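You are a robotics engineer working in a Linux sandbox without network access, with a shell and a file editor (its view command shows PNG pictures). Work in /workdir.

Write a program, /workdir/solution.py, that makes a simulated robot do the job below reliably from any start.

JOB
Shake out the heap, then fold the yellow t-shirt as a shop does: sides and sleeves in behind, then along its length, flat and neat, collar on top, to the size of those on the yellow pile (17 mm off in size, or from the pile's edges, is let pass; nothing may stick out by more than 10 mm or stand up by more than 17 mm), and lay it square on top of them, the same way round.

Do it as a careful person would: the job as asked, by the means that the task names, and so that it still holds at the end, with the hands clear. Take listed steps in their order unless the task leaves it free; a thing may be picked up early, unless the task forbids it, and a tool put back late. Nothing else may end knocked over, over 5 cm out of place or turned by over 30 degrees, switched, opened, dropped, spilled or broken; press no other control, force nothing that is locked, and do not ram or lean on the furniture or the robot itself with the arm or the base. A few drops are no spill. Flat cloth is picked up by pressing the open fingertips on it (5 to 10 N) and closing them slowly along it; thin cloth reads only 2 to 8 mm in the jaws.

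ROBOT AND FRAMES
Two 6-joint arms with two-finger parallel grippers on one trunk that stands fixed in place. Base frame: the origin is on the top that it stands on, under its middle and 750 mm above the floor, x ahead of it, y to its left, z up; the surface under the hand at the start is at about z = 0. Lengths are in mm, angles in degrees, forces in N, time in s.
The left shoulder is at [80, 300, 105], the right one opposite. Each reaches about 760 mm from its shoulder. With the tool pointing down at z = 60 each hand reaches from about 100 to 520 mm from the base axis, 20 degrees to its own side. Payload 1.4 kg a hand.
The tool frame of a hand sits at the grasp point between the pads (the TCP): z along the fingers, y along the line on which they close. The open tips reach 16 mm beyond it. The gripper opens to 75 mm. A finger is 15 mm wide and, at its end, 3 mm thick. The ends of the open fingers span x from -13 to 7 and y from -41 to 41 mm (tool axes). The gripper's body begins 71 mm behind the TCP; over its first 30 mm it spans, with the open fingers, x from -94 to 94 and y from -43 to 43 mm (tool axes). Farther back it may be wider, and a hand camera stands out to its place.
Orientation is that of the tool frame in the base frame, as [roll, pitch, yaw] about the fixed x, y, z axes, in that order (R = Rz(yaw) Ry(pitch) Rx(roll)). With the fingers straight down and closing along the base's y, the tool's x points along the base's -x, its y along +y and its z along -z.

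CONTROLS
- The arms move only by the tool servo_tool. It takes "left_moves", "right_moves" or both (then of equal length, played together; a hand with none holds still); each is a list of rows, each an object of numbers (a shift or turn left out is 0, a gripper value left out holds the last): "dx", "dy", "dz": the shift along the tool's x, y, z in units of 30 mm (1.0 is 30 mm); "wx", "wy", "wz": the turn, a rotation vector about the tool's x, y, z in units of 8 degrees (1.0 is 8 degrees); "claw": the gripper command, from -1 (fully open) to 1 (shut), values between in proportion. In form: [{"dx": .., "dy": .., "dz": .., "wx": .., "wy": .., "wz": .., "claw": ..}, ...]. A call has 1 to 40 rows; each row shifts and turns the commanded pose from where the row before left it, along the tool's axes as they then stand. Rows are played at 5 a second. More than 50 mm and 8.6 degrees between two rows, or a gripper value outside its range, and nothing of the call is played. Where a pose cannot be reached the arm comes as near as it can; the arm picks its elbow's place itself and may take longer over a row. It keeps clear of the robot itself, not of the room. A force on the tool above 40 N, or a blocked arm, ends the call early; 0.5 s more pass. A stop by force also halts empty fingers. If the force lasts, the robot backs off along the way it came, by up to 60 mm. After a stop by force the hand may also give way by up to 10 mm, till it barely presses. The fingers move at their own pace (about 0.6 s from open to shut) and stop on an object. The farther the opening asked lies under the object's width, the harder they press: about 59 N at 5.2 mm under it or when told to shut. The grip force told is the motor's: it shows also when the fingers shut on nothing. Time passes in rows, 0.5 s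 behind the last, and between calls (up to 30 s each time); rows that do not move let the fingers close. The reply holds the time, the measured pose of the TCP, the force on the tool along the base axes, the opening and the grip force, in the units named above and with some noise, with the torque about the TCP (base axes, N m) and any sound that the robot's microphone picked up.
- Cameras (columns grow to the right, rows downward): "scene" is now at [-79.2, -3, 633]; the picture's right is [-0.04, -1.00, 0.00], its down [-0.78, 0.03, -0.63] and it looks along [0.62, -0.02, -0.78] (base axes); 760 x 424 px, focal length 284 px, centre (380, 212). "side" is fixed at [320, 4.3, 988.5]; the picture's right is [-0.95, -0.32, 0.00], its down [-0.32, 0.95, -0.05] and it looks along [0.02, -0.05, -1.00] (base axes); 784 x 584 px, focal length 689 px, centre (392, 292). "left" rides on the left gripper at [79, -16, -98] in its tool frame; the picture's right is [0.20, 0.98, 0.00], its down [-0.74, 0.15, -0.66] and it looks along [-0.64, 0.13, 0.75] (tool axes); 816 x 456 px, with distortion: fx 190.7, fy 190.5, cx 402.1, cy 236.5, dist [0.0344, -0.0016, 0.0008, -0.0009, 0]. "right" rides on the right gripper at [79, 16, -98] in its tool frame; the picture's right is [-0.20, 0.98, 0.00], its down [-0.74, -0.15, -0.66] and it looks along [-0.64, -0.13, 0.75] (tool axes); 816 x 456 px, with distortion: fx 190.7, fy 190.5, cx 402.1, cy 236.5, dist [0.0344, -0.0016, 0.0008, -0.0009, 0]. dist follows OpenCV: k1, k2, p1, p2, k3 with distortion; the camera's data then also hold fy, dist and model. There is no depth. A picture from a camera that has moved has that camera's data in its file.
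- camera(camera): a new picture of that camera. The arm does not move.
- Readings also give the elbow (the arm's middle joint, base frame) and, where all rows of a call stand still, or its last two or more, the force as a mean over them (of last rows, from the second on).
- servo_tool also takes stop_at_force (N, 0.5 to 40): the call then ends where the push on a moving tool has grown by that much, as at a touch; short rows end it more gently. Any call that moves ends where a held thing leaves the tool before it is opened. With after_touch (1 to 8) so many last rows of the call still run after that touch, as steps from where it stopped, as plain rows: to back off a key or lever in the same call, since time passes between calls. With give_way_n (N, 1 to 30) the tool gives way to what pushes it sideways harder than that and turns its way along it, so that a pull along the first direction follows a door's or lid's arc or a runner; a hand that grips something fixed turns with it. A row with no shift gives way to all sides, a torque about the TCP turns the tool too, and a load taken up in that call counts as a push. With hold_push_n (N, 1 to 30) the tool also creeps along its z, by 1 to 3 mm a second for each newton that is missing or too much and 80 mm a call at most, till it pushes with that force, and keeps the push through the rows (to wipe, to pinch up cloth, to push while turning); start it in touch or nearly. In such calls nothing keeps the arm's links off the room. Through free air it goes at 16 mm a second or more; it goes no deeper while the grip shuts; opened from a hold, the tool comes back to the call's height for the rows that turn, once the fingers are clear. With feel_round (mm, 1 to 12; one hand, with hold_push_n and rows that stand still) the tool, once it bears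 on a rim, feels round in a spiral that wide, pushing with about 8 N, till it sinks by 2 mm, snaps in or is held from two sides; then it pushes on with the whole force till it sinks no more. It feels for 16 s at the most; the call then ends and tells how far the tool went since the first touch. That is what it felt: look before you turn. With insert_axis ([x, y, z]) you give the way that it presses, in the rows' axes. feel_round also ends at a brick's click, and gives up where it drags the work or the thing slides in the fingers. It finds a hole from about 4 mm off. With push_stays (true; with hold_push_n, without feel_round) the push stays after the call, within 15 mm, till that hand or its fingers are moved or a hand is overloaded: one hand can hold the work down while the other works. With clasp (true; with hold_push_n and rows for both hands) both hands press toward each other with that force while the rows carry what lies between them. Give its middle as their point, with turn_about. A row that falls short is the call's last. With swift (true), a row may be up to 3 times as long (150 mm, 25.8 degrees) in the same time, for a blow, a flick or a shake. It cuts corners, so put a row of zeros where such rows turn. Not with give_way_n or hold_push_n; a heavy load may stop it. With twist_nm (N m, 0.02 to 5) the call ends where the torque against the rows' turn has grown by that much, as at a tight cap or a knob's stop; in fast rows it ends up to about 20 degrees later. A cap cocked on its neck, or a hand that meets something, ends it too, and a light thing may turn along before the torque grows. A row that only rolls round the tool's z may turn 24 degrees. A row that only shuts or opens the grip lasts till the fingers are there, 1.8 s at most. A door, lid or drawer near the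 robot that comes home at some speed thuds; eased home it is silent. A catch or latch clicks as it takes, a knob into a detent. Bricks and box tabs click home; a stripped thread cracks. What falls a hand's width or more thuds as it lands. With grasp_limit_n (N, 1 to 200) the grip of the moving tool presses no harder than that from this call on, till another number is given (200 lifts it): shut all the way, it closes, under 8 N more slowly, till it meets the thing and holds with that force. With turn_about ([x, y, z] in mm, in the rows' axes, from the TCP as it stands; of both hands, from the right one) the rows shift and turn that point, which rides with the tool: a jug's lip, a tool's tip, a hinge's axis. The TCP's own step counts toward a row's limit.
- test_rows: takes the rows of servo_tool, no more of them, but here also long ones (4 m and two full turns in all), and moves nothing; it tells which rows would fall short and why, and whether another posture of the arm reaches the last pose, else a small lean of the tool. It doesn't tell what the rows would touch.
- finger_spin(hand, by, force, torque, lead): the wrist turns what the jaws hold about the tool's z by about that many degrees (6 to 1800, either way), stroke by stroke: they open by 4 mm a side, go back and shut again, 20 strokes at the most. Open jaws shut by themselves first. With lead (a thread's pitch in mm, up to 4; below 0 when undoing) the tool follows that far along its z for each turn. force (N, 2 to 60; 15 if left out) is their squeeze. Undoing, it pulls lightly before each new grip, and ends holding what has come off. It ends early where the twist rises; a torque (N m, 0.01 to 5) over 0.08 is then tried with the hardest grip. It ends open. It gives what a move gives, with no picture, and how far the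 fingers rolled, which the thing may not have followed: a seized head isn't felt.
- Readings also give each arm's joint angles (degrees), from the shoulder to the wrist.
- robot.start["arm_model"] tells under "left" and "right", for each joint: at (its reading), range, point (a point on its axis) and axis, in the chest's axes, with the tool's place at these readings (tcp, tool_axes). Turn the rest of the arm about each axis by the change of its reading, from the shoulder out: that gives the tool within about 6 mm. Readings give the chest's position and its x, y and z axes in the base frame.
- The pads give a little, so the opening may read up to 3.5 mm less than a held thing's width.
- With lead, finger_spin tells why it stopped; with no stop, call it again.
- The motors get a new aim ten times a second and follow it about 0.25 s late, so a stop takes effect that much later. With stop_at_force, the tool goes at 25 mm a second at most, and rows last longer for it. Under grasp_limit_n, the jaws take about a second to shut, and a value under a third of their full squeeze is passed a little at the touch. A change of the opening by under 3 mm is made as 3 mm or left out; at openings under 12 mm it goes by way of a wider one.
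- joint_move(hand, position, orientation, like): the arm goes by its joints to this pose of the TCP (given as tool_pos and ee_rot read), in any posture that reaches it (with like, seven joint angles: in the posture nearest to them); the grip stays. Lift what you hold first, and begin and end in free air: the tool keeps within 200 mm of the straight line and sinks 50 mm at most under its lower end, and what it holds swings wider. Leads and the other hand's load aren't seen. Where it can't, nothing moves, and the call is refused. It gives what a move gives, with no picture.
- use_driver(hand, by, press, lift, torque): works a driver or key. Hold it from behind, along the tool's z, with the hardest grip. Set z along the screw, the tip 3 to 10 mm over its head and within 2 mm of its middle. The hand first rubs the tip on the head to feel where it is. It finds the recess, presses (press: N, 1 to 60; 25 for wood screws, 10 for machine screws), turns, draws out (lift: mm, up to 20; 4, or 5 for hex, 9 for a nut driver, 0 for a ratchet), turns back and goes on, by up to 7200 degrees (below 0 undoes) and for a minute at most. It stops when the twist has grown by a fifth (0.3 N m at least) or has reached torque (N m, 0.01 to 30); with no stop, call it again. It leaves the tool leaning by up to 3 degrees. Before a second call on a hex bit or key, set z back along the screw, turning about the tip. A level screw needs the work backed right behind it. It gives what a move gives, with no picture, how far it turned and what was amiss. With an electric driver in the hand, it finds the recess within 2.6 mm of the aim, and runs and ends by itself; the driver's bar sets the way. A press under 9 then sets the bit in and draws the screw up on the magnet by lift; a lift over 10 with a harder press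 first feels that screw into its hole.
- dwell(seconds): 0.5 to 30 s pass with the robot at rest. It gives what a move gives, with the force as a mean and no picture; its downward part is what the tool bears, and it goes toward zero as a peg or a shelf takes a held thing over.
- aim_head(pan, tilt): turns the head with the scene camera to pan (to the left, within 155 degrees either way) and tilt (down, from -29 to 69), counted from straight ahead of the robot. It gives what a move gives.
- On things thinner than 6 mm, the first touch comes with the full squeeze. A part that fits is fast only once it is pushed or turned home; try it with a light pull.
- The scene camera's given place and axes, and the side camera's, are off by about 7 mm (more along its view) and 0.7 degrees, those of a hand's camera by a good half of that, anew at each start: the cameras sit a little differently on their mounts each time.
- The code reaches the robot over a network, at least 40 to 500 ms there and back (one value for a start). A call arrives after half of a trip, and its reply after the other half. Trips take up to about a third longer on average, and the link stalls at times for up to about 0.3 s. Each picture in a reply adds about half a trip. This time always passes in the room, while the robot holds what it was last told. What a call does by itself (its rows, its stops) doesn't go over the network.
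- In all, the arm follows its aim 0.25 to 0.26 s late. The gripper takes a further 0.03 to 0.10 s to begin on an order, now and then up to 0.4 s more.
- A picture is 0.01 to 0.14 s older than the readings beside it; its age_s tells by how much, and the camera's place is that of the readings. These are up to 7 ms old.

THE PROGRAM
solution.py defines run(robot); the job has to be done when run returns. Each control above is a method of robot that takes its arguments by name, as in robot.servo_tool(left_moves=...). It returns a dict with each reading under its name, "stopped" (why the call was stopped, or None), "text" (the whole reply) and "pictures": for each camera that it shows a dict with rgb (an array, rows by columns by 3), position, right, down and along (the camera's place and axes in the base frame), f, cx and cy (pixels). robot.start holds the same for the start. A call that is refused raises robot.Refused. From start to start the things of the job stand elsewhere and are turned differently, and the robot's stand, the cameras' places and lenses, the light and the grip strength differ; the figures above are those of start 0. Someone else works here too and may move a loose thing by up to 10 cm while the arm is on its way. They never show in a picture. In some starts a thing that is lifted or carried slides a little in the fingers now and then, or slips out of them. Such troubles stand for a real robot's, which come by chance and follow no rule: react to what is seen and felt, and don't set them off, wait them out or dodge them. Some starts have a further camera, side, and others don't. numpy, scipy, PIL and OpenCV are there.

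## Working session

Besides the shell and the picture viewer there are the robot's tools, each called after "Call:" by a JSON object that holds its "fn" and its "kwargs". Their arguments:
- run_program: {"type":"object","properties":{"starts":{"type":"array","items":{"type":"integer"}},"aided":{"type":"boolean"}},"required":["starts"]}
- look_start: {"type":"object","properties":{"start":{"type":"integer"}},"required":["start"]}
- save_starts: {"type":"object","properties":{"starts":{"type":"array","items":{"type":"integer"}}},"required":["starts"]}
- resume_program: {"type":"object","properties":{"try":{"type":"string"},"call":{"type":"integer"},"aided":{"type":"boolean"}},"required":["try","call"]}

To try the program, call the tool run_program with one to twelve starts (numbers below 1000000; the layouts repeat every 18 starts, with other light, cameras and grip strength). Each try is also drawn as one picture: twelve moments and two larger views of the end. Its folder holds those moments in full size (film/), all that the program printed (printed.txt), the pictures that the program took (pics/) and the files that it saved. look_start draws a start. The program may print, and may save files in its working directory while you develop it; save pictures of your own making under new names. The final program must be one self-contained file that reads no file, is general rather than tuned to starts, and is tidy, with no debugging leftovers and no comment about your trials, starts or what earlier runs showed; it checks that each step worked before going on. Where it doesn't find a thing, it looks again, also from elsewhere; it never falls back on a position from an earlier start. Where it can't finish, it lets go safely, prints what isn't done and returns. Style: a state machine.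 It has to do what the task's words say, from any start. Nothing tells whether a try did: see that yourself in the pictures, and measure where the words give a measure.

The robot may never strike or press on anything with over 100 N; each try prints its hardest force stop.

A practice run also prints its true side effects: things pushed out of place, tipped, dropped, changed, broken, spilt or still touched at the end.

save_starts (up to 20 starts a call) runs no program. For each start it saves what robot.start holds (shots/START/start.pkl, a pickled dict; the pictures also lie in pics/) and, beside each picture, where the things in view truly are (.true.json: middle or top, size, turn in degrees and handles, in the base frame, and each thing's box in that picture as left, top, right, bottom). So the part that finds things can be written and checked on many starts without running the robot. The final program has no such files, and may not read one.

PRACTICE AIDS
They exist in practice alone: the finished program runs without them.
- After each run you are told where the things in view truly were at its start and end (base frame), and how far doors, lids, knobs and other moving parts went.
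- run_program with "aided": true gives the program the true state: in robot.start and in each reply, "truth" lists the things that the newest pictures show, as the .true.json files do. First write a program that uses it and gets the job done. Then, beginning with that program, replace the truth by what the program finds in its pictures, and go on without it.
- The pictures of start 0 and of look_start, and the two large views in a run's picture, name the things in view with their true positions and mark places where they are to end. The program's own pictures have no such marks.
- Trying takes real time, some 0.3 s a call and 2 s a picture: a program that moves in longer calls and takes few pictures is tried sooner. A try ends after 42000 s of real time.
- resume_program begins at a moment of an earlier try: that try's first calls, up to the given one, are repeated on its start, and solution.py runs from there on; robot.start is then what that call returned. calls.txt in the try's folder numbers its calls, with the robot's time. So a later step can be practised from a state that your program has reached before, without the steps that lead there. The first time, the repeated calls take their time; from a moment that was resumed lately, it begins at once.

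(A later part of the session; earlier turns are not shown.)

View /workdir/v/a.png

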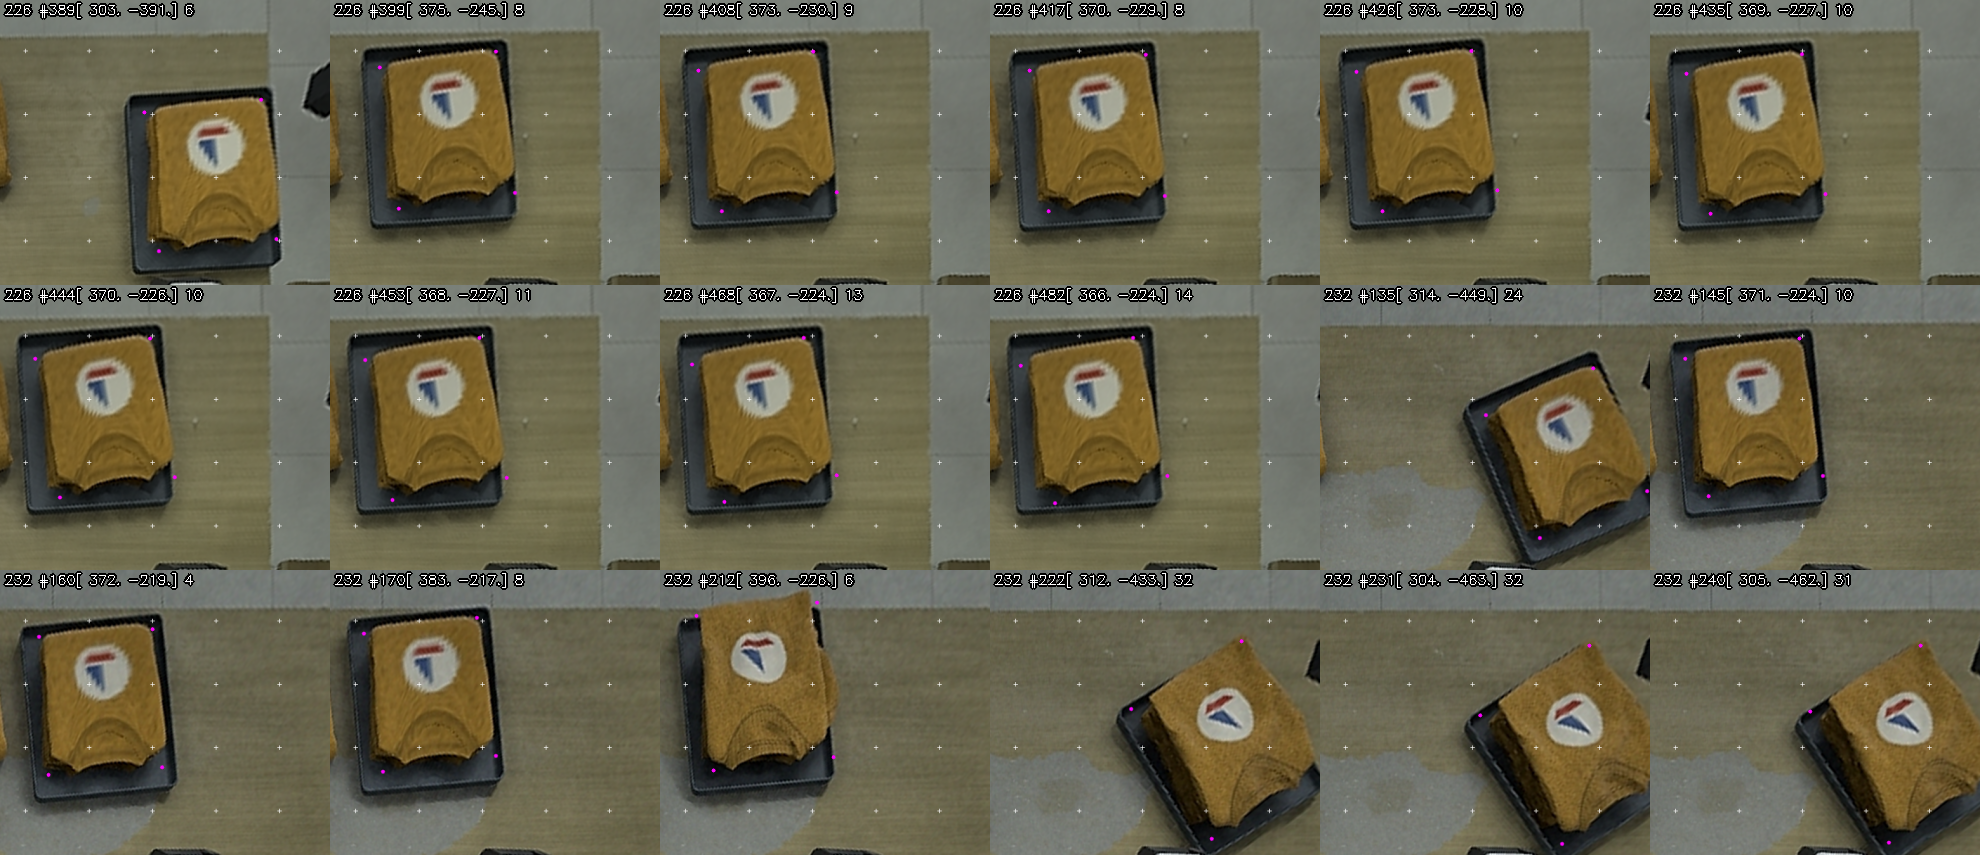

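```bash
cd /workdir && for n in 220 224 225 229 233 226; do echo "== $n"; grep -n -B7 "retry no clear\|retry a move" runs/067_start$n/log.txt | grep -v "camera\|aim_head\|TRUTH" | cut -c1-235 | head -$([ $n = 224 ] && echo 22 || echo 15); done
```

```text
== 220
249-=   fold end [-99, 60]
250-=   fold end [-99, -63]
251- #175 [2733s t=338.3]    | l16 [294,64,61] e[-36,-256,-169] a[26,2,4] F[0,-2,-2] g63.5/0 | r16 [283,-34,71] e[-47,286,-159] a[26,-2,-4] F[-2,-3,-2] g64.0/0
254-    match left [287, 75] offset [10, -16] level -4 moved 8
255-    match right [290, -48] offset [0, 14] level 5 moved 8
256:=   retry no clear way for the arm
257- #178 [2736s t=340.2]    | l3 [294,64,122] e[0,0,63] a[27,-43,-101] F[0,1,-3] g29.5/0 | r3 [282,-34,132] e[-1,-1,64] a[33,28,98] F[1,0,-2] g30.0/0
258- #179 [2738s t=343.9]    | l14 [330,319,229] e[37,255,105] a[27,-43,-101] F[1,-1,2] g29.5/0 | r14 [328,-319,231] e[45,-286,98] a[39,35,106] F[-2,2,-5] g30.0/0
260-=   fold end [-97, 60]
261-=   fold end [-100, -62]
262:=   retry no clear way for the arm
--
266-=   fold end [-100, 60]
267-=   fold end [-100, -65]
268- #184 [2746s t=353.0]    | l21 [299,60,60] e[-31,-260,-170] a[26,2,4] F[0,0,0] g63.5/0 | r21 [289,-36,70] e[-41,284,-160] a[26,-2,-4] F[-1,-2,1] g65.0/0
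== 224
141-    match right [467, -196] offset [4, 12] level 5 moved 4
142-    match left [150, -153] offset [-4, -3] level 2 moved 24
143- #99 [1999s t=205.6]    | l8 [148,-157,24] e[-12,-21,-28] a[14,3,-8] F[0,-3,9] g30.6/0 | r8 [478,-182,16] e[6,6,-38] a[39,12,15] F[0,0,2] g31.2/0
144- #100 [2011s t=206.6]    | l2 [148,-157,25] e[2,-2,21] a[14,3,-8] F[1,-1,8] g30.6/0 | r2 [484,-180,15] e[12,3,8] a[39,12,15] F[-1,0,5] g31.2/0
145-    match right [467, -196] offset [16, 12] level -4 moved 12
146-    match left [150, -153] offset [-6, -3] level 4 moved 2
147- #101 [2024s t=207.8]    | l2 [147,-156,36] e[1,-1,30] a[14,3,-8] F[1,-2,0] g30.8/0 | r2 [471,-184,24] e[-1,-1,25] a[39,12,15] F[-5,-2,-1] g31.2/0
148:=   retry no clear way for the arm
--
562- #388 [6800s t=770.8]    | l7 [149,-152,24] e[-15,-15,-28] a[13,0,-19] F[2,-5,9] g31.0/0 | r7 [462,-193,17] e[9,5,-38] a[30,7,10] F[-4,-1,5] g31.0/0
563- #389 [6815s t=771.9]    | l1 [150,-152,25] e[3,-3,21] a[13,0,-19] F[0,-3,8] g31.0/0 | r1 [467,-191,16] e[13,4,8] a[30,7,10] F[-1,-1,5] g31.0/0
564-    match right [451, -204] offset [14, 9] level -4 moved 10
565-    match left [150, -148] offset [-6, -2] level 4 moved 3
566- #390 [6834s t=773.2]    | l3 [150,-152,38] e[3,-2,32] a[13,0,-19] F[-1,8,-1] g31.2/0 | r3 [454,-195,26] e[0,0,26] a[30,7,10] F[-5,-2,-1] g31.0/0
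567- #391 [6841s t=774.2]   stopped in row 2 (left hand): the arm was blocked (arm near the other arm); the commanded pose is now the measured one | l6 [150,-152,40] e[3,-2,3] a[13,0,-19] F[1,-1,0] g31.2/0 | r6 [455,-196,26] e[2,-1,-2]
568-   >> stopped in row 2 (left hand): the arm was blocked (arm near the other arm); the commanded pose is now the measured one
569:=   retry a move was stopped
--
597-=   strip [430, 86, -3] [122, -7] [[81, -82], [87, -84], [85, -93], [81, -101]]
598- #407 [7040s t=802.5]    | l17 [130,52,56] e[-200,-268,-174] a[26,2,4] F[0,-2,1] g37.2/0 | r17 [146,-61,46] e[-184,259,-184] a[26,-2,-4] F[0,-1,2] g37.0/0
601-    match left [135, 54] offset [-4, 12] level 5 moved 14
602-    match right [128, -69] offset [8, 16] level -4 moved 13
== 225
489-=   strip [424, 88, 6] [97, 8] [[81, -86], [90, -88], [87, -91], [80, -98]]
490:=   retry no clear way for the arm
491- #347 [7924s t=715.1]    | l3 [333,321,297] e[3,1,67] a[26,2,4] F[1,0,2] g30.5/0 | r3 [330,-320,293] e[0,0,63] a[26,-2,-4] F[1,0,2] g29.5/0
492- #348 [7925s t=716.3]    | l2 [333,321,234] e[3,1,-60] a[34,2,4] F[2,0,4] g30.5/0 | r2 [331,-320,230] e[1,0,-65] a[34,-2,-4] F[2,0,3] g29.5/0
494-=   strip [424, 88, 6] [97, 9] [[81, -86], [89, -88], [87, -92], [80, -98]]
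495:=   retry no clear way for the arm
496- #350 [7929s t=719.3]    | l3 [333,323,297] e[3,3,67] a[26,2,4] F[-2,0,-5] g30.5/0 | r3 [333,-319,293] e[3,1,63] a[26,-2,-4] F[-3,0,-5] g29.5/0
497- #351 [7930s t=720.5]    | l2 [333,322,233] e[3,2,-62] a[34,2,4] F[1,1,0] g30.5/0 | r2 [332,-320,230] e[2,0,-65] a[34,-2,-4] F[-2,-1,-2] g29.5/0
499-=   strip [424, 89, 6] [97, 9] [[81, -86], [89, -88], [87, -91], [80, -99]]
500:=   retry no clear way for the arm
== 229
110-=   cuff [336, -191] near [41, 20] [0.3]
111- #76 [1533s t=167.3]    | l17 [168,-128,52] e[-162,-448,-178] a[26,2,4] F[0,4,-1] g30.5/0 | r17 [456,-185,54] e[126,135,-176] a[26,-2,-4] F[-2,-1,0] g30.8/0
114-    match right [444, -183] offset [27, -12] level 2 moved 20
115-    match left [150, -134] offset [9, -27] level 2 moved 34
116:=   retry no clear way for the arm
== 233
347-=   cuff [360, 195] near [34, 20] [0.6]
348- #250 [4724s t=548.3]    | l14 [488,227,51] e[158,-93,-179] a[26,2,4] F[0,-1,1] g30.4/0 | r14 [153,146,51] e[-177,466,-179] a[26,-2,-4] F[1,3,0] g29.8/0
351-    match left [469, 208] offset [0, 15] level -2 moved 17
352-    match right [151, 127] offset [-14, 14] level -3 moved 17
353:=   retry no clear way for the arm
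--
496- #347 [5984s t=769.6]    | l14 [302,74,59] e[-28,-246,-171] a[26,2,4] F[1,-1,0] g64.1/0 | r14 [298,-56,69] e[-32,264,-161] a[26,-2,-4] F[0,1,2] g63.6/0
499-    match left [292, 73] offset [8, 10] level -8 moved 8
500-    match right [306, -76] offset [-3, 24] level 3 moved 8
501- #350 [5998s t=773.0]   stopped in row 4 (left hand): the force on the tool passed its limit at 40 N (the readings are from after the stop); the commanded pose is now the measured one | l4 [300,82,26] e[-1,6,-29] a[29,-41,-98] F[-1
502-   >> stopped in row 4 (left hand): the force on the tool passed its limit at 40 N (the readings are from after the stop); the commanded pose is now the measured one
503:=   retry a move was stopped
== 226
195-    match right [364, 48] offset [-14, 20] level 5 moved 3
196- #148 [2846s t=254.4]    | r6 [352,68,35] e[-1,2,-20] a[9,5,32] F[4,3,10] g41.7/0
197-    match right [364, 48] offset [-18, 16] level 16 moved 5
198- #149 [2868s t=255.6]    | r2 [351,68,48] e[1,0,42] a[9,5,32] F[-5,-8,-2] g41.7/0
199- #150 [2898s t=257.4]    | r6 [350,67,34] e[-1,-1,-12] a[9,5,32] F[3,4,9] g41.7/0
200- #151 [2935s t=259.5]   stopped in row 2 (right hand): the held thing left the tool; the commanded pose is now the measured one | r3 [349,65,42] e[3,0,27] a[9,5,32] F[4,5,3] g16.2/0
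201-   >> stopped in row 2 (right hand): the held thing left the tool; the commanded pose is now the measured one
202:=   retry a move was stopped
```

```bash
cd /workdir && wc -l src/*.py && cat src/a_arm.py src/b_motion.py
```

```text
  141 src/a_arm.py
  262 src/b_motion.py
  291 src/c_vision.py
  360 src/d_skills.py
  559 src/e_job.py
 1613 total
"""Shakes out a heaped t-shirt, folds it as a shop does and lays it on the pile of folded ones."""
import contextlib
import re

import cv2
import numpy as np
from scipy import ndimage
from scipy.spatial.transform import Rotation

# ------------------------------------------------------------------ geometry

UP = np.array([0.0, 0.0, 1.0])


def unit(v):
    v = np.asarray(v, float)
    return v / np.maximum(np.linalg.norm(v, axis=-1, keepdims=True), 1e-9)


def direction(degrees):
    return np.array([np.cos(np.radians(degrees)), np.sin(np.radians(degrees))])


def bearing(v):
    return float(np.degrees(np.arctan2(v[1], v[0])))


def wrap(degrees):
    return (degrees + 180.0) % 360.0 - 180.0


def at(xy, z):
    return np.array([xy[0], xy[1], z], float)


def turn2(degrees):
    c, s = direction(degrees)
    return np.array([[c, -s], [s, c]])


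def rotation(vectors):
    """Rotation matrices for an array of rotation vectors in degrees."""
    vectors = np.asarray(vectors, float)
    return Rotation.from_rotvec(vectors.reshape(-1, 3), degrees=True).as_matrix().reshape(vectors.shape + (3,))


def rotation_vector(matrices):
    return Rotation.from_matrix(matrices).as_rotvec(degrees=True)


def attitude(heading, lean=0.0, toward=None):
    """A hand's attitude: the swing of its fingertips from straight down (x, y), and its heading.

    The fingers close across the heading, and the hand's camera rides behind it."""
    return np.append(lean * direction(heading if toward is None else toward), heading)


def tool_frame(swing, heading):
    nil = np.zeros_like(swing[..., 0])
    lean = rotation(np.stack([swing[..., 1], -swing[..., 0], nil], -1))
    return lean @ (rotation(np.asarray(heading)[..., None] * UP) * [-1, 1, -1])


def attitude_of(frame):
    z = frame[:, 2]
    swing = unit(z[:2]) * np.degrees(np.arccos(np.clip(-z[2], -1, 1)))
    return np.append(swing, bearing(-tool_frame(swing, 0.0).T[0] @ frame[:, :2] * [-1, -1]))


# ------------------------------------------------------------------ the arms

HANDS = ("left", "right")
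SIDE = {"left": 1.0, "right": -1.0}
OTHER = {"left": "right", "right": "left"}
UPPER_ARM, FOREARM, FOREARM_BEND, WRIST, HAND, HAND_OFFSET = 264.0, 252.2, 13.8, 74.0, 166.3, 44.0
JOINT_RANGE = np.array([[-148, 148], [-88, 118], [2, 175], [-88, 88], [-88, 88], [-118, 118]], float)
TIP = 16.0
# Balls (x, y, z, radius) that cover the gripper and its camera, in the left tool's frame.
HAND_BALLS = np.array([[-4, 0, 8, 10], [-8, 53, -36, 11], [-12, -52, -28, 14], [-82, 46, -57, 11],
                       [-85, -51, -60, 12], [-45, 0, -140, 30], [90, -20, -103, 10], [29, -10, -120, 8]], float)
# Radii of the balls on the wrist, its motor, the forearm from its end to its heel, the elbow and the upper arm.
ARM_RADII = np.array([41, 41, 56, 30, 54, 54, 80, 43, 43], float)
BALL_RADII = np.concatenate([HAND_BALLS[:, 3], ARM_RADII])


def shoulder(hand):
    return np.array([60.0, 300.0 * SIDE[hand], 105.0])


def solve_arm(hand, pos, rot):
    """For arrays of tool poses: the room left to the joint limits, and the balls that cover the arm."""
    x, z = rot[..., 0], rot[..., 2]
    base = shoulder(hand)
    wrist = pos - HAND * z - HAND_OFFSET * x
    w = wrist - base
    out = unit(w * [1, 1, 0])
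    across = np.stack([-out[..., 1], out[..., 0], out[..., 2]], -1)
    pitch = np.arctan2((z * out).sum(-1), z[..., 2])
    pitch = np.where(pitch < -np.pi / 2, pitch + 2 * np.pi, pitch)
    sin, cos = np.sin(pitch)[..., None], np.cos(pitch)[..., None]
    r = (w * out).sum(-1) - 20.0 - WRIST * sin[..., 0]
    h = w[..., 2] - WRIST * cos[..., 0]
    span = np.hypot(r, h)
    bend = np.arccos(np.clip((span ** 2 - UPPER_ARM ** 2 - FOREARM ** 2) / (2 * UPPER_ARM * FOREARM), -1, 1))
    lift = np.arctan2(r, h) - np.arctan2(FOREARM * np.sin(bend), UPPER_ARM + FOREARM * np.cos(bend))
    unrolled = cos * out - sin * UP
    roll = np.arctan2((np.cross(unrolled, x) * z).sum(-1), (unrolled * x).sum(-1))
    joints = np.degrees(np.stack([np.arctan2(out[..., 1], out[..., 0]), lift, bend, pitch - lift - bend,
                                  np.arcsin(np.clip((z * across).sum(-1), -1, 1)), roll], -1))
    joints += [0, 0, FOREARM_BEND, -FOREARM_BEND, 0, 0]
    slack = np.minimum(joints - JOINT_RANGE[:, 0], JOINT_RANGE[:, 1] - joints).min(-1)
    slack = np.minimum(slack, (UPPER_ARM + FOREARM - span) / 2)
    root = base + 20.0 * out
    elbow = root + UPPER_ARM * (np.sin(lift)[..., None] * out + np.cos(lift)[..., None] * UP)
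    crook = (lift + bend + np.radians(FOREARM_BEND - 90))[..., None]
    heel = elbow + 60.0 * (np.sin(crook) * out + np.cos(crook) * UP)
    knuckle = wrist - WRIST * (sin * out + cos * UP)
    local = HAND_BALLS[:, :3] * [1, SIDE[hand], 1]
    on_hand = pos[..., None, :] + local @ np.swapaxes(rot, -1, -2)
    on_arm = np.stack([wrist, wrist - 62 * unrolled, knuckle, (2 * knuckle + elbow) / 3, (knuckle + 2 * elbow) / 3,
                       heel, elbow, (2 * elbow + root) / 3, (elbow + 2 * root) / 3], -2)
    return slack, np.concatenate([on_hand, on_arm], -2)


def body_gap(hand, balls):
    """Distance of an arm from the head's post, the arms' bases and plates, and its own upper arm."""
    n = len(HAND_BALLS)
    x, y, z = balls[..., 0], balls[..., 1], balls[..., 2]
    post = np.minimum(np.hypot(x + 0.3 * z, y) - 34, np.sqrt(x * x + y * y + np.maximum(z - 71, 0) ** 2) - 48)
    ahead, above = (x - 60) ** 2, np.maximum(z - 95, 0) ** 2
    plates = np.sqrt(ahead + np.maximum(abs(abs(y) - 300) - 87, 0) ** 2 + z * z) - 68
    other = np.sqrt(ahead + (y + 300 * SIDE[hand]) ** 2 + above) - 73
    own = np.sqrt(ahead + (y - 300 * SIDE[hand]) ** 2 + above) - 73
    gap = (np.minimum(post, other) - BALL_RADII).min(-1)
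    gap = np.minimum(gap, (np.minimum(own, plates) - BALL_RADII)[..., :n + 3].min(-1))
    return np.minimum(gap, ball_gap(balls[..., :n, :], balls[..., -3:, :], BALL_RADII[:n], BALL_RADII[-3:]))


def ball_gap(a, b, radii_a=BALL_RADII, radii_b=BALL_RADII):
    square = (a * a).sum(-1)[..., :, None] + (b * b).sum(-1)[..., None, :] - 2 * a @ np.swapaxes(b, -1, -2)
    return (np.sqrt(np.maximum(square, 0)) - radii_a[:, None] - radii_b).min((-1, -2))


# ------------------------------------------------------------------ moving

OPEN_GAP = 75.0
EXTRA_LEAN = np.arange(-30.0, 116.0, 5.0)
EXTRA_TWIST = np.arange(-48.0, 49.0, 8.0)
SLACK_WANTED, GAP_WANTED = 7.0, 18.0
DETOURS = ((130.0, 20.0), (200.0, 60.0), (60.0, 110.0))


class Trouble(Exception):
    """A step did not work; the state machine looks afresh."""


class Blocked(Trouble):
    """The arms have no clear way for a move."""


class Goal:
    """Where a hand is to be at the end of a leg. What is None stays; a firm attitude is not to be bent."""

    def __init__(self, pos=None, att=None, gap=None, firm=False, by=(0.0, 0.0, 0.0)):
        self.pos, self.att, self.gap, self.firm, self.by = pos, att, gap, firm, by

    def pose_from(self, pos, att):
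        return (pos if self.pos is None else self.pos) + self.by, att if self.att is None else self.att


class Leg:
    """A straight piece of a move, for one or both hands, at so many mm a row. A free leg may take a detour."""

    def __init__(self, goals, pace=46.0, rows=1, free=False):
        self.goals, self.pace, self.rows, self.free = goals, pace, rows, free


def radial(hand, pos):
    return unit(np.asarray(pos)[..., :2] - shoulder(hand)[:2])


def rows_needed(track, pace):
    """For each step of a track, the share of a row that its shift or its turn takes."""
    frames = tool_frame(track[:, 3:5], track[:, 5])
    turns = np.linalg.norm(rotation_vector(np.swapaxes(frames[:-1], 1, 2) @ frames[1:]), axis=1)
    return np.maximum(np.linalg.norm(np.diff(track[:, :3], axis=0), axis=1) / pace, turns / 8.3)


class Arms:
    """Plans and plays moves in the base frame, and keeps track of the commanded poses."""

    def __init__(self, robot):
        self.robot = robot
        self.reading = robot.start
        self.pos, self.att, self.gap = {}, {}, {}
        self.walls = []
        for hand in HANDS:
            self.adopt_reading(hand)

    def tcp(self, hand):
        return np.array(self.reading[hand + "_tool_pos"], float)

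    def frame(self, hand):
        return Rotation.from_euler("xyz", self.reading[hand + "_ee_rot"], degrees=True).as_matrix()

    def opening(self, hand):
        return self.reading[hand + "_finger_gap"]

    def squeeze(self, hand):
        return self.reading[hand + "_grip_force"]

    def lag(self, hand):
        return np.linalg.norm(self.tcp(hand) - self.pos[hand])

    def adopt_reading(self, hand):
        self.pos[hand], self.att[hand] = self.tcp(hand), attitude_of(self.frame(hand))
        self.gap[hand] = min(self.opening(hand), OPEN_GAP) if self.opening(hand) > 14 else 0.0

    def strain(self, hand, pos, frame, other=None):
        """How far poses fall short of the wanted room to the joint limits, the robot and the room; 0 is fine."""
        slack, balls = solve_arm(hand, pos, frame)
        gap = body_gap(hand, balls)
        if other is not None:
            gap = np.minimum(gap, ball_gap(balls, other))
        gap = np.minimum(gap, (balls[..., 3:, 2] - BALL_RADII[3:]).min(-1))
        for normal, offset in self.walls:
            gap = np.minimum(gap, (offset - balls[..., :2] @ normal - np.minimum(BALL_RADII, 56)).min(-1))
        return np.maximum(np.maximum((SLACK_WANTED - slack) / SLACK_WANTED, (GAP_WANTED - gap) / GAP_WANTED), 0)

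    def leaned_clear(self, hand, pos, att, way):
        """The attitude with the least lean added in a direction that leaves the arm clear."""
        leans = np.arange(0, 120, 2.5)
        swings = att[:2] + leans[:, None] * way
        strain = self.strain(hand, pos, tool_frame(swings, np.full(len(leans), att[2])))
        return np.append(swings[np.argmin(strain + 2e-3 * leans)], att[2])

    def goal(self, hand, pos):
        """A goal at which the hand leans away from its shoulder, the more the higher it is."""
        return Goal(pos, attitude(bearing(radial(hand, pos)), max(0.21 * (pos[2] - 105), 10.0)))

    def stance(self, wishes, play=45.0):
        """For hands that are to pinch at (place, heading, swing): the nearest clear attitudes with level fingertips."""
        turns, leans = (a.ravel() for a in np.meshgrid(np.linspace(-play, play, 19), np.arange(-10.0, 51.0, 5.0)))
        options = []
        for hand, (xy, heading, swing) in wishes.items():
            atts = np.array([attitude(heading + turn, lean) for turn, lean in zip(turns, leans)]) + at(swing, 0.0)
            frames = tool_frame(atts[:, :2], atts[:, 2])
            strain = np.max([self.strain(hand, at(xy, z), frames) for z in (TIP, 55.0)], 0)
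            cost = 12 * strain + 12 * strain ** 2 + (turns / 30) ** 2 + (leans / 30) ** 2
            best = np.argsort(cost)[:170]
            options.append((atts[best], cost[best], solve_arm(hand, at(xy, TIP), frames[best])[1]))
        if len(options) == 1:
            return dict(zip(wishes, options[0][0]))
        (atts, cost, balls), (other_atts, other_cost, other_balls) = options
        crowding = np.maximum(1.4 - ball_gap(balls[:, None], other_balls) / GAP_WANTED, 0)
        total = cost[:, None] + other_cost + 12 * crowding + 12 * crowding ** 2
        first, second = np.unravel_index(total.argmin(), total.shape)
        return dict(zip(wishes, (atts[first], other_atts[second])))

    def sample(self, legs, start):
        """Cuts legs into short steps: for each hand the positions, the attitudes wished and their firmness."""
        hands = [hand for hand in HANDS if any(hand in leg.goals for leg in legs)]
        track = {hand: [np.concatenate([*start[hand], [1.0]])] for hand in hands}
        ends = []
        for leg in legs:
            last, new = {hand: track[hand][-1] for hand in hands}, {}
            for hand in hands:
                goal = leg.goals.get(hand, Goal(firm=last[hand][6] > 0))
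                new[hand] = np.concatenate([*goal.pose_from(last[hand][:3], last[hand][3:6]), [float(goal.firm)]])
                if not goal.firm:
                    new[hand][3:6] = self.leaned_clear(hand, new[hand][:3], new[hand][3:6], radial(hand, new[hand]))
                was, now = (bearing(radial(hand, row[:3])) for row in (last[hand], new[hand]))
                new[hand][5] = last[hand][5] + wrap(now - was) + wrap(new[hand][5] - now) - wrap(last[hand][5] - was)
            steps = int(max(max(np.linalg.norm(new[hand][:3] - last[hand][:3]) / 14,
                                np.linalg.norm(new[hand][3:6] - last[hand][3:6]) / 7) for hand in hands)) + 1
            for hand in hands:
                rows = np.linspace(last[hand], new[hand], steps + 1)[1:]
                rows[:-1, 6] = min(last[hand][6], new[hand][6]) if len(ends) else 0.0
                track[hand].extend(rows)
            ends.append(len(track[hands[0]]) - 1)
        return {hand: np.array(rows) for hand, rows in track.items()}, ends

    def ease(self, hand, track, other):
        """Leans and twists the hand along a track, as little as will keep the arm clear."""
        pos, att = track[:, :3], track[:, 3:6]
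        if self.strain(hand, pos, tool_frame(att[:, :2], att[:, 2]), other)[1:].max() == 0:
            return att
        out = radial(hand, pos)
        swing = att[:, None, None, :2] + EXTRA_LEAN[:, None, None] * out[:, None, None, :]
        frames = tool_frame(swing, att[:, None, None, 2] + EXTRA_TWIST).astype(np.float32)
        strain = self.strain(hand, pos[:, None, None, :], frames, None if other is None else other[:, None, None])
        bent = (EXTRA_LEAN[:, None] / 40) ** 2 + (EXTRA_TWIST / 25) ** 2
        cost = 40 * strain + 60 * strain ** 2 + bent * (1 + 3000 * track[:, 6, None, None])
        total, moves = cost[0] + 1e6 * bent, []
        shifts = [(i, j) for i in (0, -1, 1) for j in (0, -1, 1)]
        for step_cost in cost[1:]:
            padded = np.pad(total, 1, constant_values=1e12)
            options = np.stack([padded[1 + i:1 + i + bent.shape[0], 1 + j:1 + j + bent.shape[1]]
                                + 0.3 * (abs(i) + abs(j)) for i, j in shifts])
            moves.append(options.argmin(0))
            total = options.min(0) + step_cost
        cells = [np.array(np.unravel_index(total.argmin(), total.shape))]
        for move in moves[::-1]:
            cells.append(cells[-1] + shifts[move[tuple(cells[-1])]])
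        cells = np.array(cells[::-1])
        extra = np.stack([EXTRA_LEAN[cells[:, 0]], EXTRA_TWIST[cells[:, 1]]], -1)
        loose = np.flatnonzero(track[:-1, 6] == 0)
        extra[loose] = (extra[loose - 1] + 2 * extra[loose] + extra[loose + 1]) / 4
        return att + np.column_stack([extra[:, :1] * out, extra[:, 1]])

    def plan(self, legs, start=None):
        """Returns the tracks of the hands that move, the steps at which the legs end, and the worst strain."""
        start = start or {hand: (self.pos[hand], self.att[hand]) for hand in HANDS}
        tracks, ends = self.sample(legs, start)

        def arm_along(hand):
            if hand not in tracks:
                pos, att = start[hand]
                return np.repeat(solve_arm(hand, pos, tool_frame(att[:2], att[2]))[1][None], ends[-1] + 1, 0)
            track = tracks[hand]
            return solve_arm(hand, track[:, :3], tool_frame(track[:, 3:5], track[:, 5]))[1]

        for order, hand in enumerate(tracks):
            other = None if order == 0 and len(tracks) == 2 else arm_along(OTHER[hand])
            tracks[hand][:, 3:6] = self.ease(hand, tracks[hand], other)
        worst = 0.0
        for hand, track in tracks.items():
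            strain = self.strain(hand, track[:, :3], tool_frame(track[:, 3:5], track[:, 5]), arm_along(OTHER[hand]))
            worst = max(worst, float(np.where(strain > strain[0], strain, np.minimum(strain, 0.9))[1:].max()))
        return tracks, ends, worst

    def with_detours(self, legs, ahead, above):
        """The legs with a waypoint put into each free one, ahead of and above its end that is nearer the arm's base."""
        places, result = {hand: (self.pos[hand], self.att[hand]) for hand in HANDS}, []
        for leg in legs:
            ends = {hand: goal.pose_from(*places[hand]) for hand, goal in leg.goals.items()}
            if leg.free:
                nearer = {hand: min(places[hand], end, key=lambda pose: np.linalg.norm(pose[0] - shoulder(hand)))
                          for hand, end in ends.items()}
                result.append(Leg({hand: Goal(pos + [ahead, 0, above], att) for hand, (pos, att) in nearer.items()}))
            result.append(leg)
            places.update(ends)
        return result

    def move(self, legs, **options):
        tracks, ends, strain = self.plan(legs)
        direct = legs
        for detour in DETOURS if any(leg.free for leg in legs) else ():
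            if strain > 0.6:
                longer = self.with_detours(direct, *detour)
                plan = self.plan(longer)
                if plan[2] < strain:
                    legs, (tracks, ends, strain) = longer, plan
        if strain > 1.3:
            raise Blocked("no clear way for the arm")
        poses, gaps = {hand: [] for hand in tracks}, dict(self.gap)
        first = 0
        for leg, last in zip(legs, ends):
            effort = np.max([rows_needed(track[first:last + 1], leg.pace) for track in tracks.values()], 0)
            clock = np.concatenate([[0], np.cumsum(effort + 1e-6)])
            count = max(leg.rows, int(np.ceil(clock[-1] - 1e-3)))
            for hand, track in tracks.items():
                was, wanted = gaps[hand], leg.goals.get(hand, Goal()).gap
                gaps[hand] = was if wanted is None else wanted
                for share in np.arange(1, count + 1) / count:
                    pose = np.array([np.interp(share * clock[-1], clock, track[first:last + 1, k]) for k in range(6)])
                    poses[hand].append((pose[:3], pose[3:], was + share * (gaps[hand] - was)))
            first = last
        self.play(poses, **options)

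    def rows(self, hand, poses):
        pos, frame, rows = self.pos[hand], tool_frame(self.att[hand][:2], self.att[hand][2]), []
        for next_pos, att, gap in poses:
            next_frame = tool_frame(att[:2], att[2])
            values = [*frame.T @ (next_pos - pos) / 30, *rotation_vector(frame.T @ next_frame) / 8, 1 - 2 * gap / OPEN_GAP]
            rows.append({key: float(value) for key, value in zip(("dx", "dy", "dz", "wx", "wy", "wz", "claw"), values)})
            pos, frame = next_pos, next_frame
        return rows

    def play(self, poses, **options):
        """Takes hands through poses, each a position, an attitude and an opening; goes on after a row that falls short."""
        played, count = 0, len(next(iter(poses.values())))
        while played < count:
            moves = {hand + "_moves": self.rows(hand, poses[hand][played:played + 40]) for hand in poses}
            self.reading = self.robot.servo_tool(**moves, **options)
            if self.reading["stopped"]:
                for hand in poses:
                    self.adopt_reading(hand)
                raise Trouble("a move was stopped")
            short = re.search(r"out of reach.*?rows? (\d+)", self.reading["text"])
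            played = min(played + (int(short[1]) if short else 40), count)
            for hand in poses:
                self.pos[hand], self.att[hand], self.gap[hand] = poses[hand][played - 1]
            if any(self.lag(hand) > (45 if self.pos[hand][2] < 70 else 14 if short else 38) for hand in poses):
                raise Trouble("a move ended short of its goal")

    def realign(self, hand):
        """Sends a hand that stands free to the pose that is kept for it here, should it be elsewhere."""
        if self.lag(hand) > 9:
            frame = Rotation.from_matrix(tool_frame(self.att[hand][:2], self.att[hand][2]))
            self.reading = self.robot.joint_move(hand=hand, position=self.pos[hand].tolist(),
                                                 orientation=frame.as_euler("xyz", degrees=True).tolist(),
                                                 like=self.reading[hand + "_joint angles"])
```

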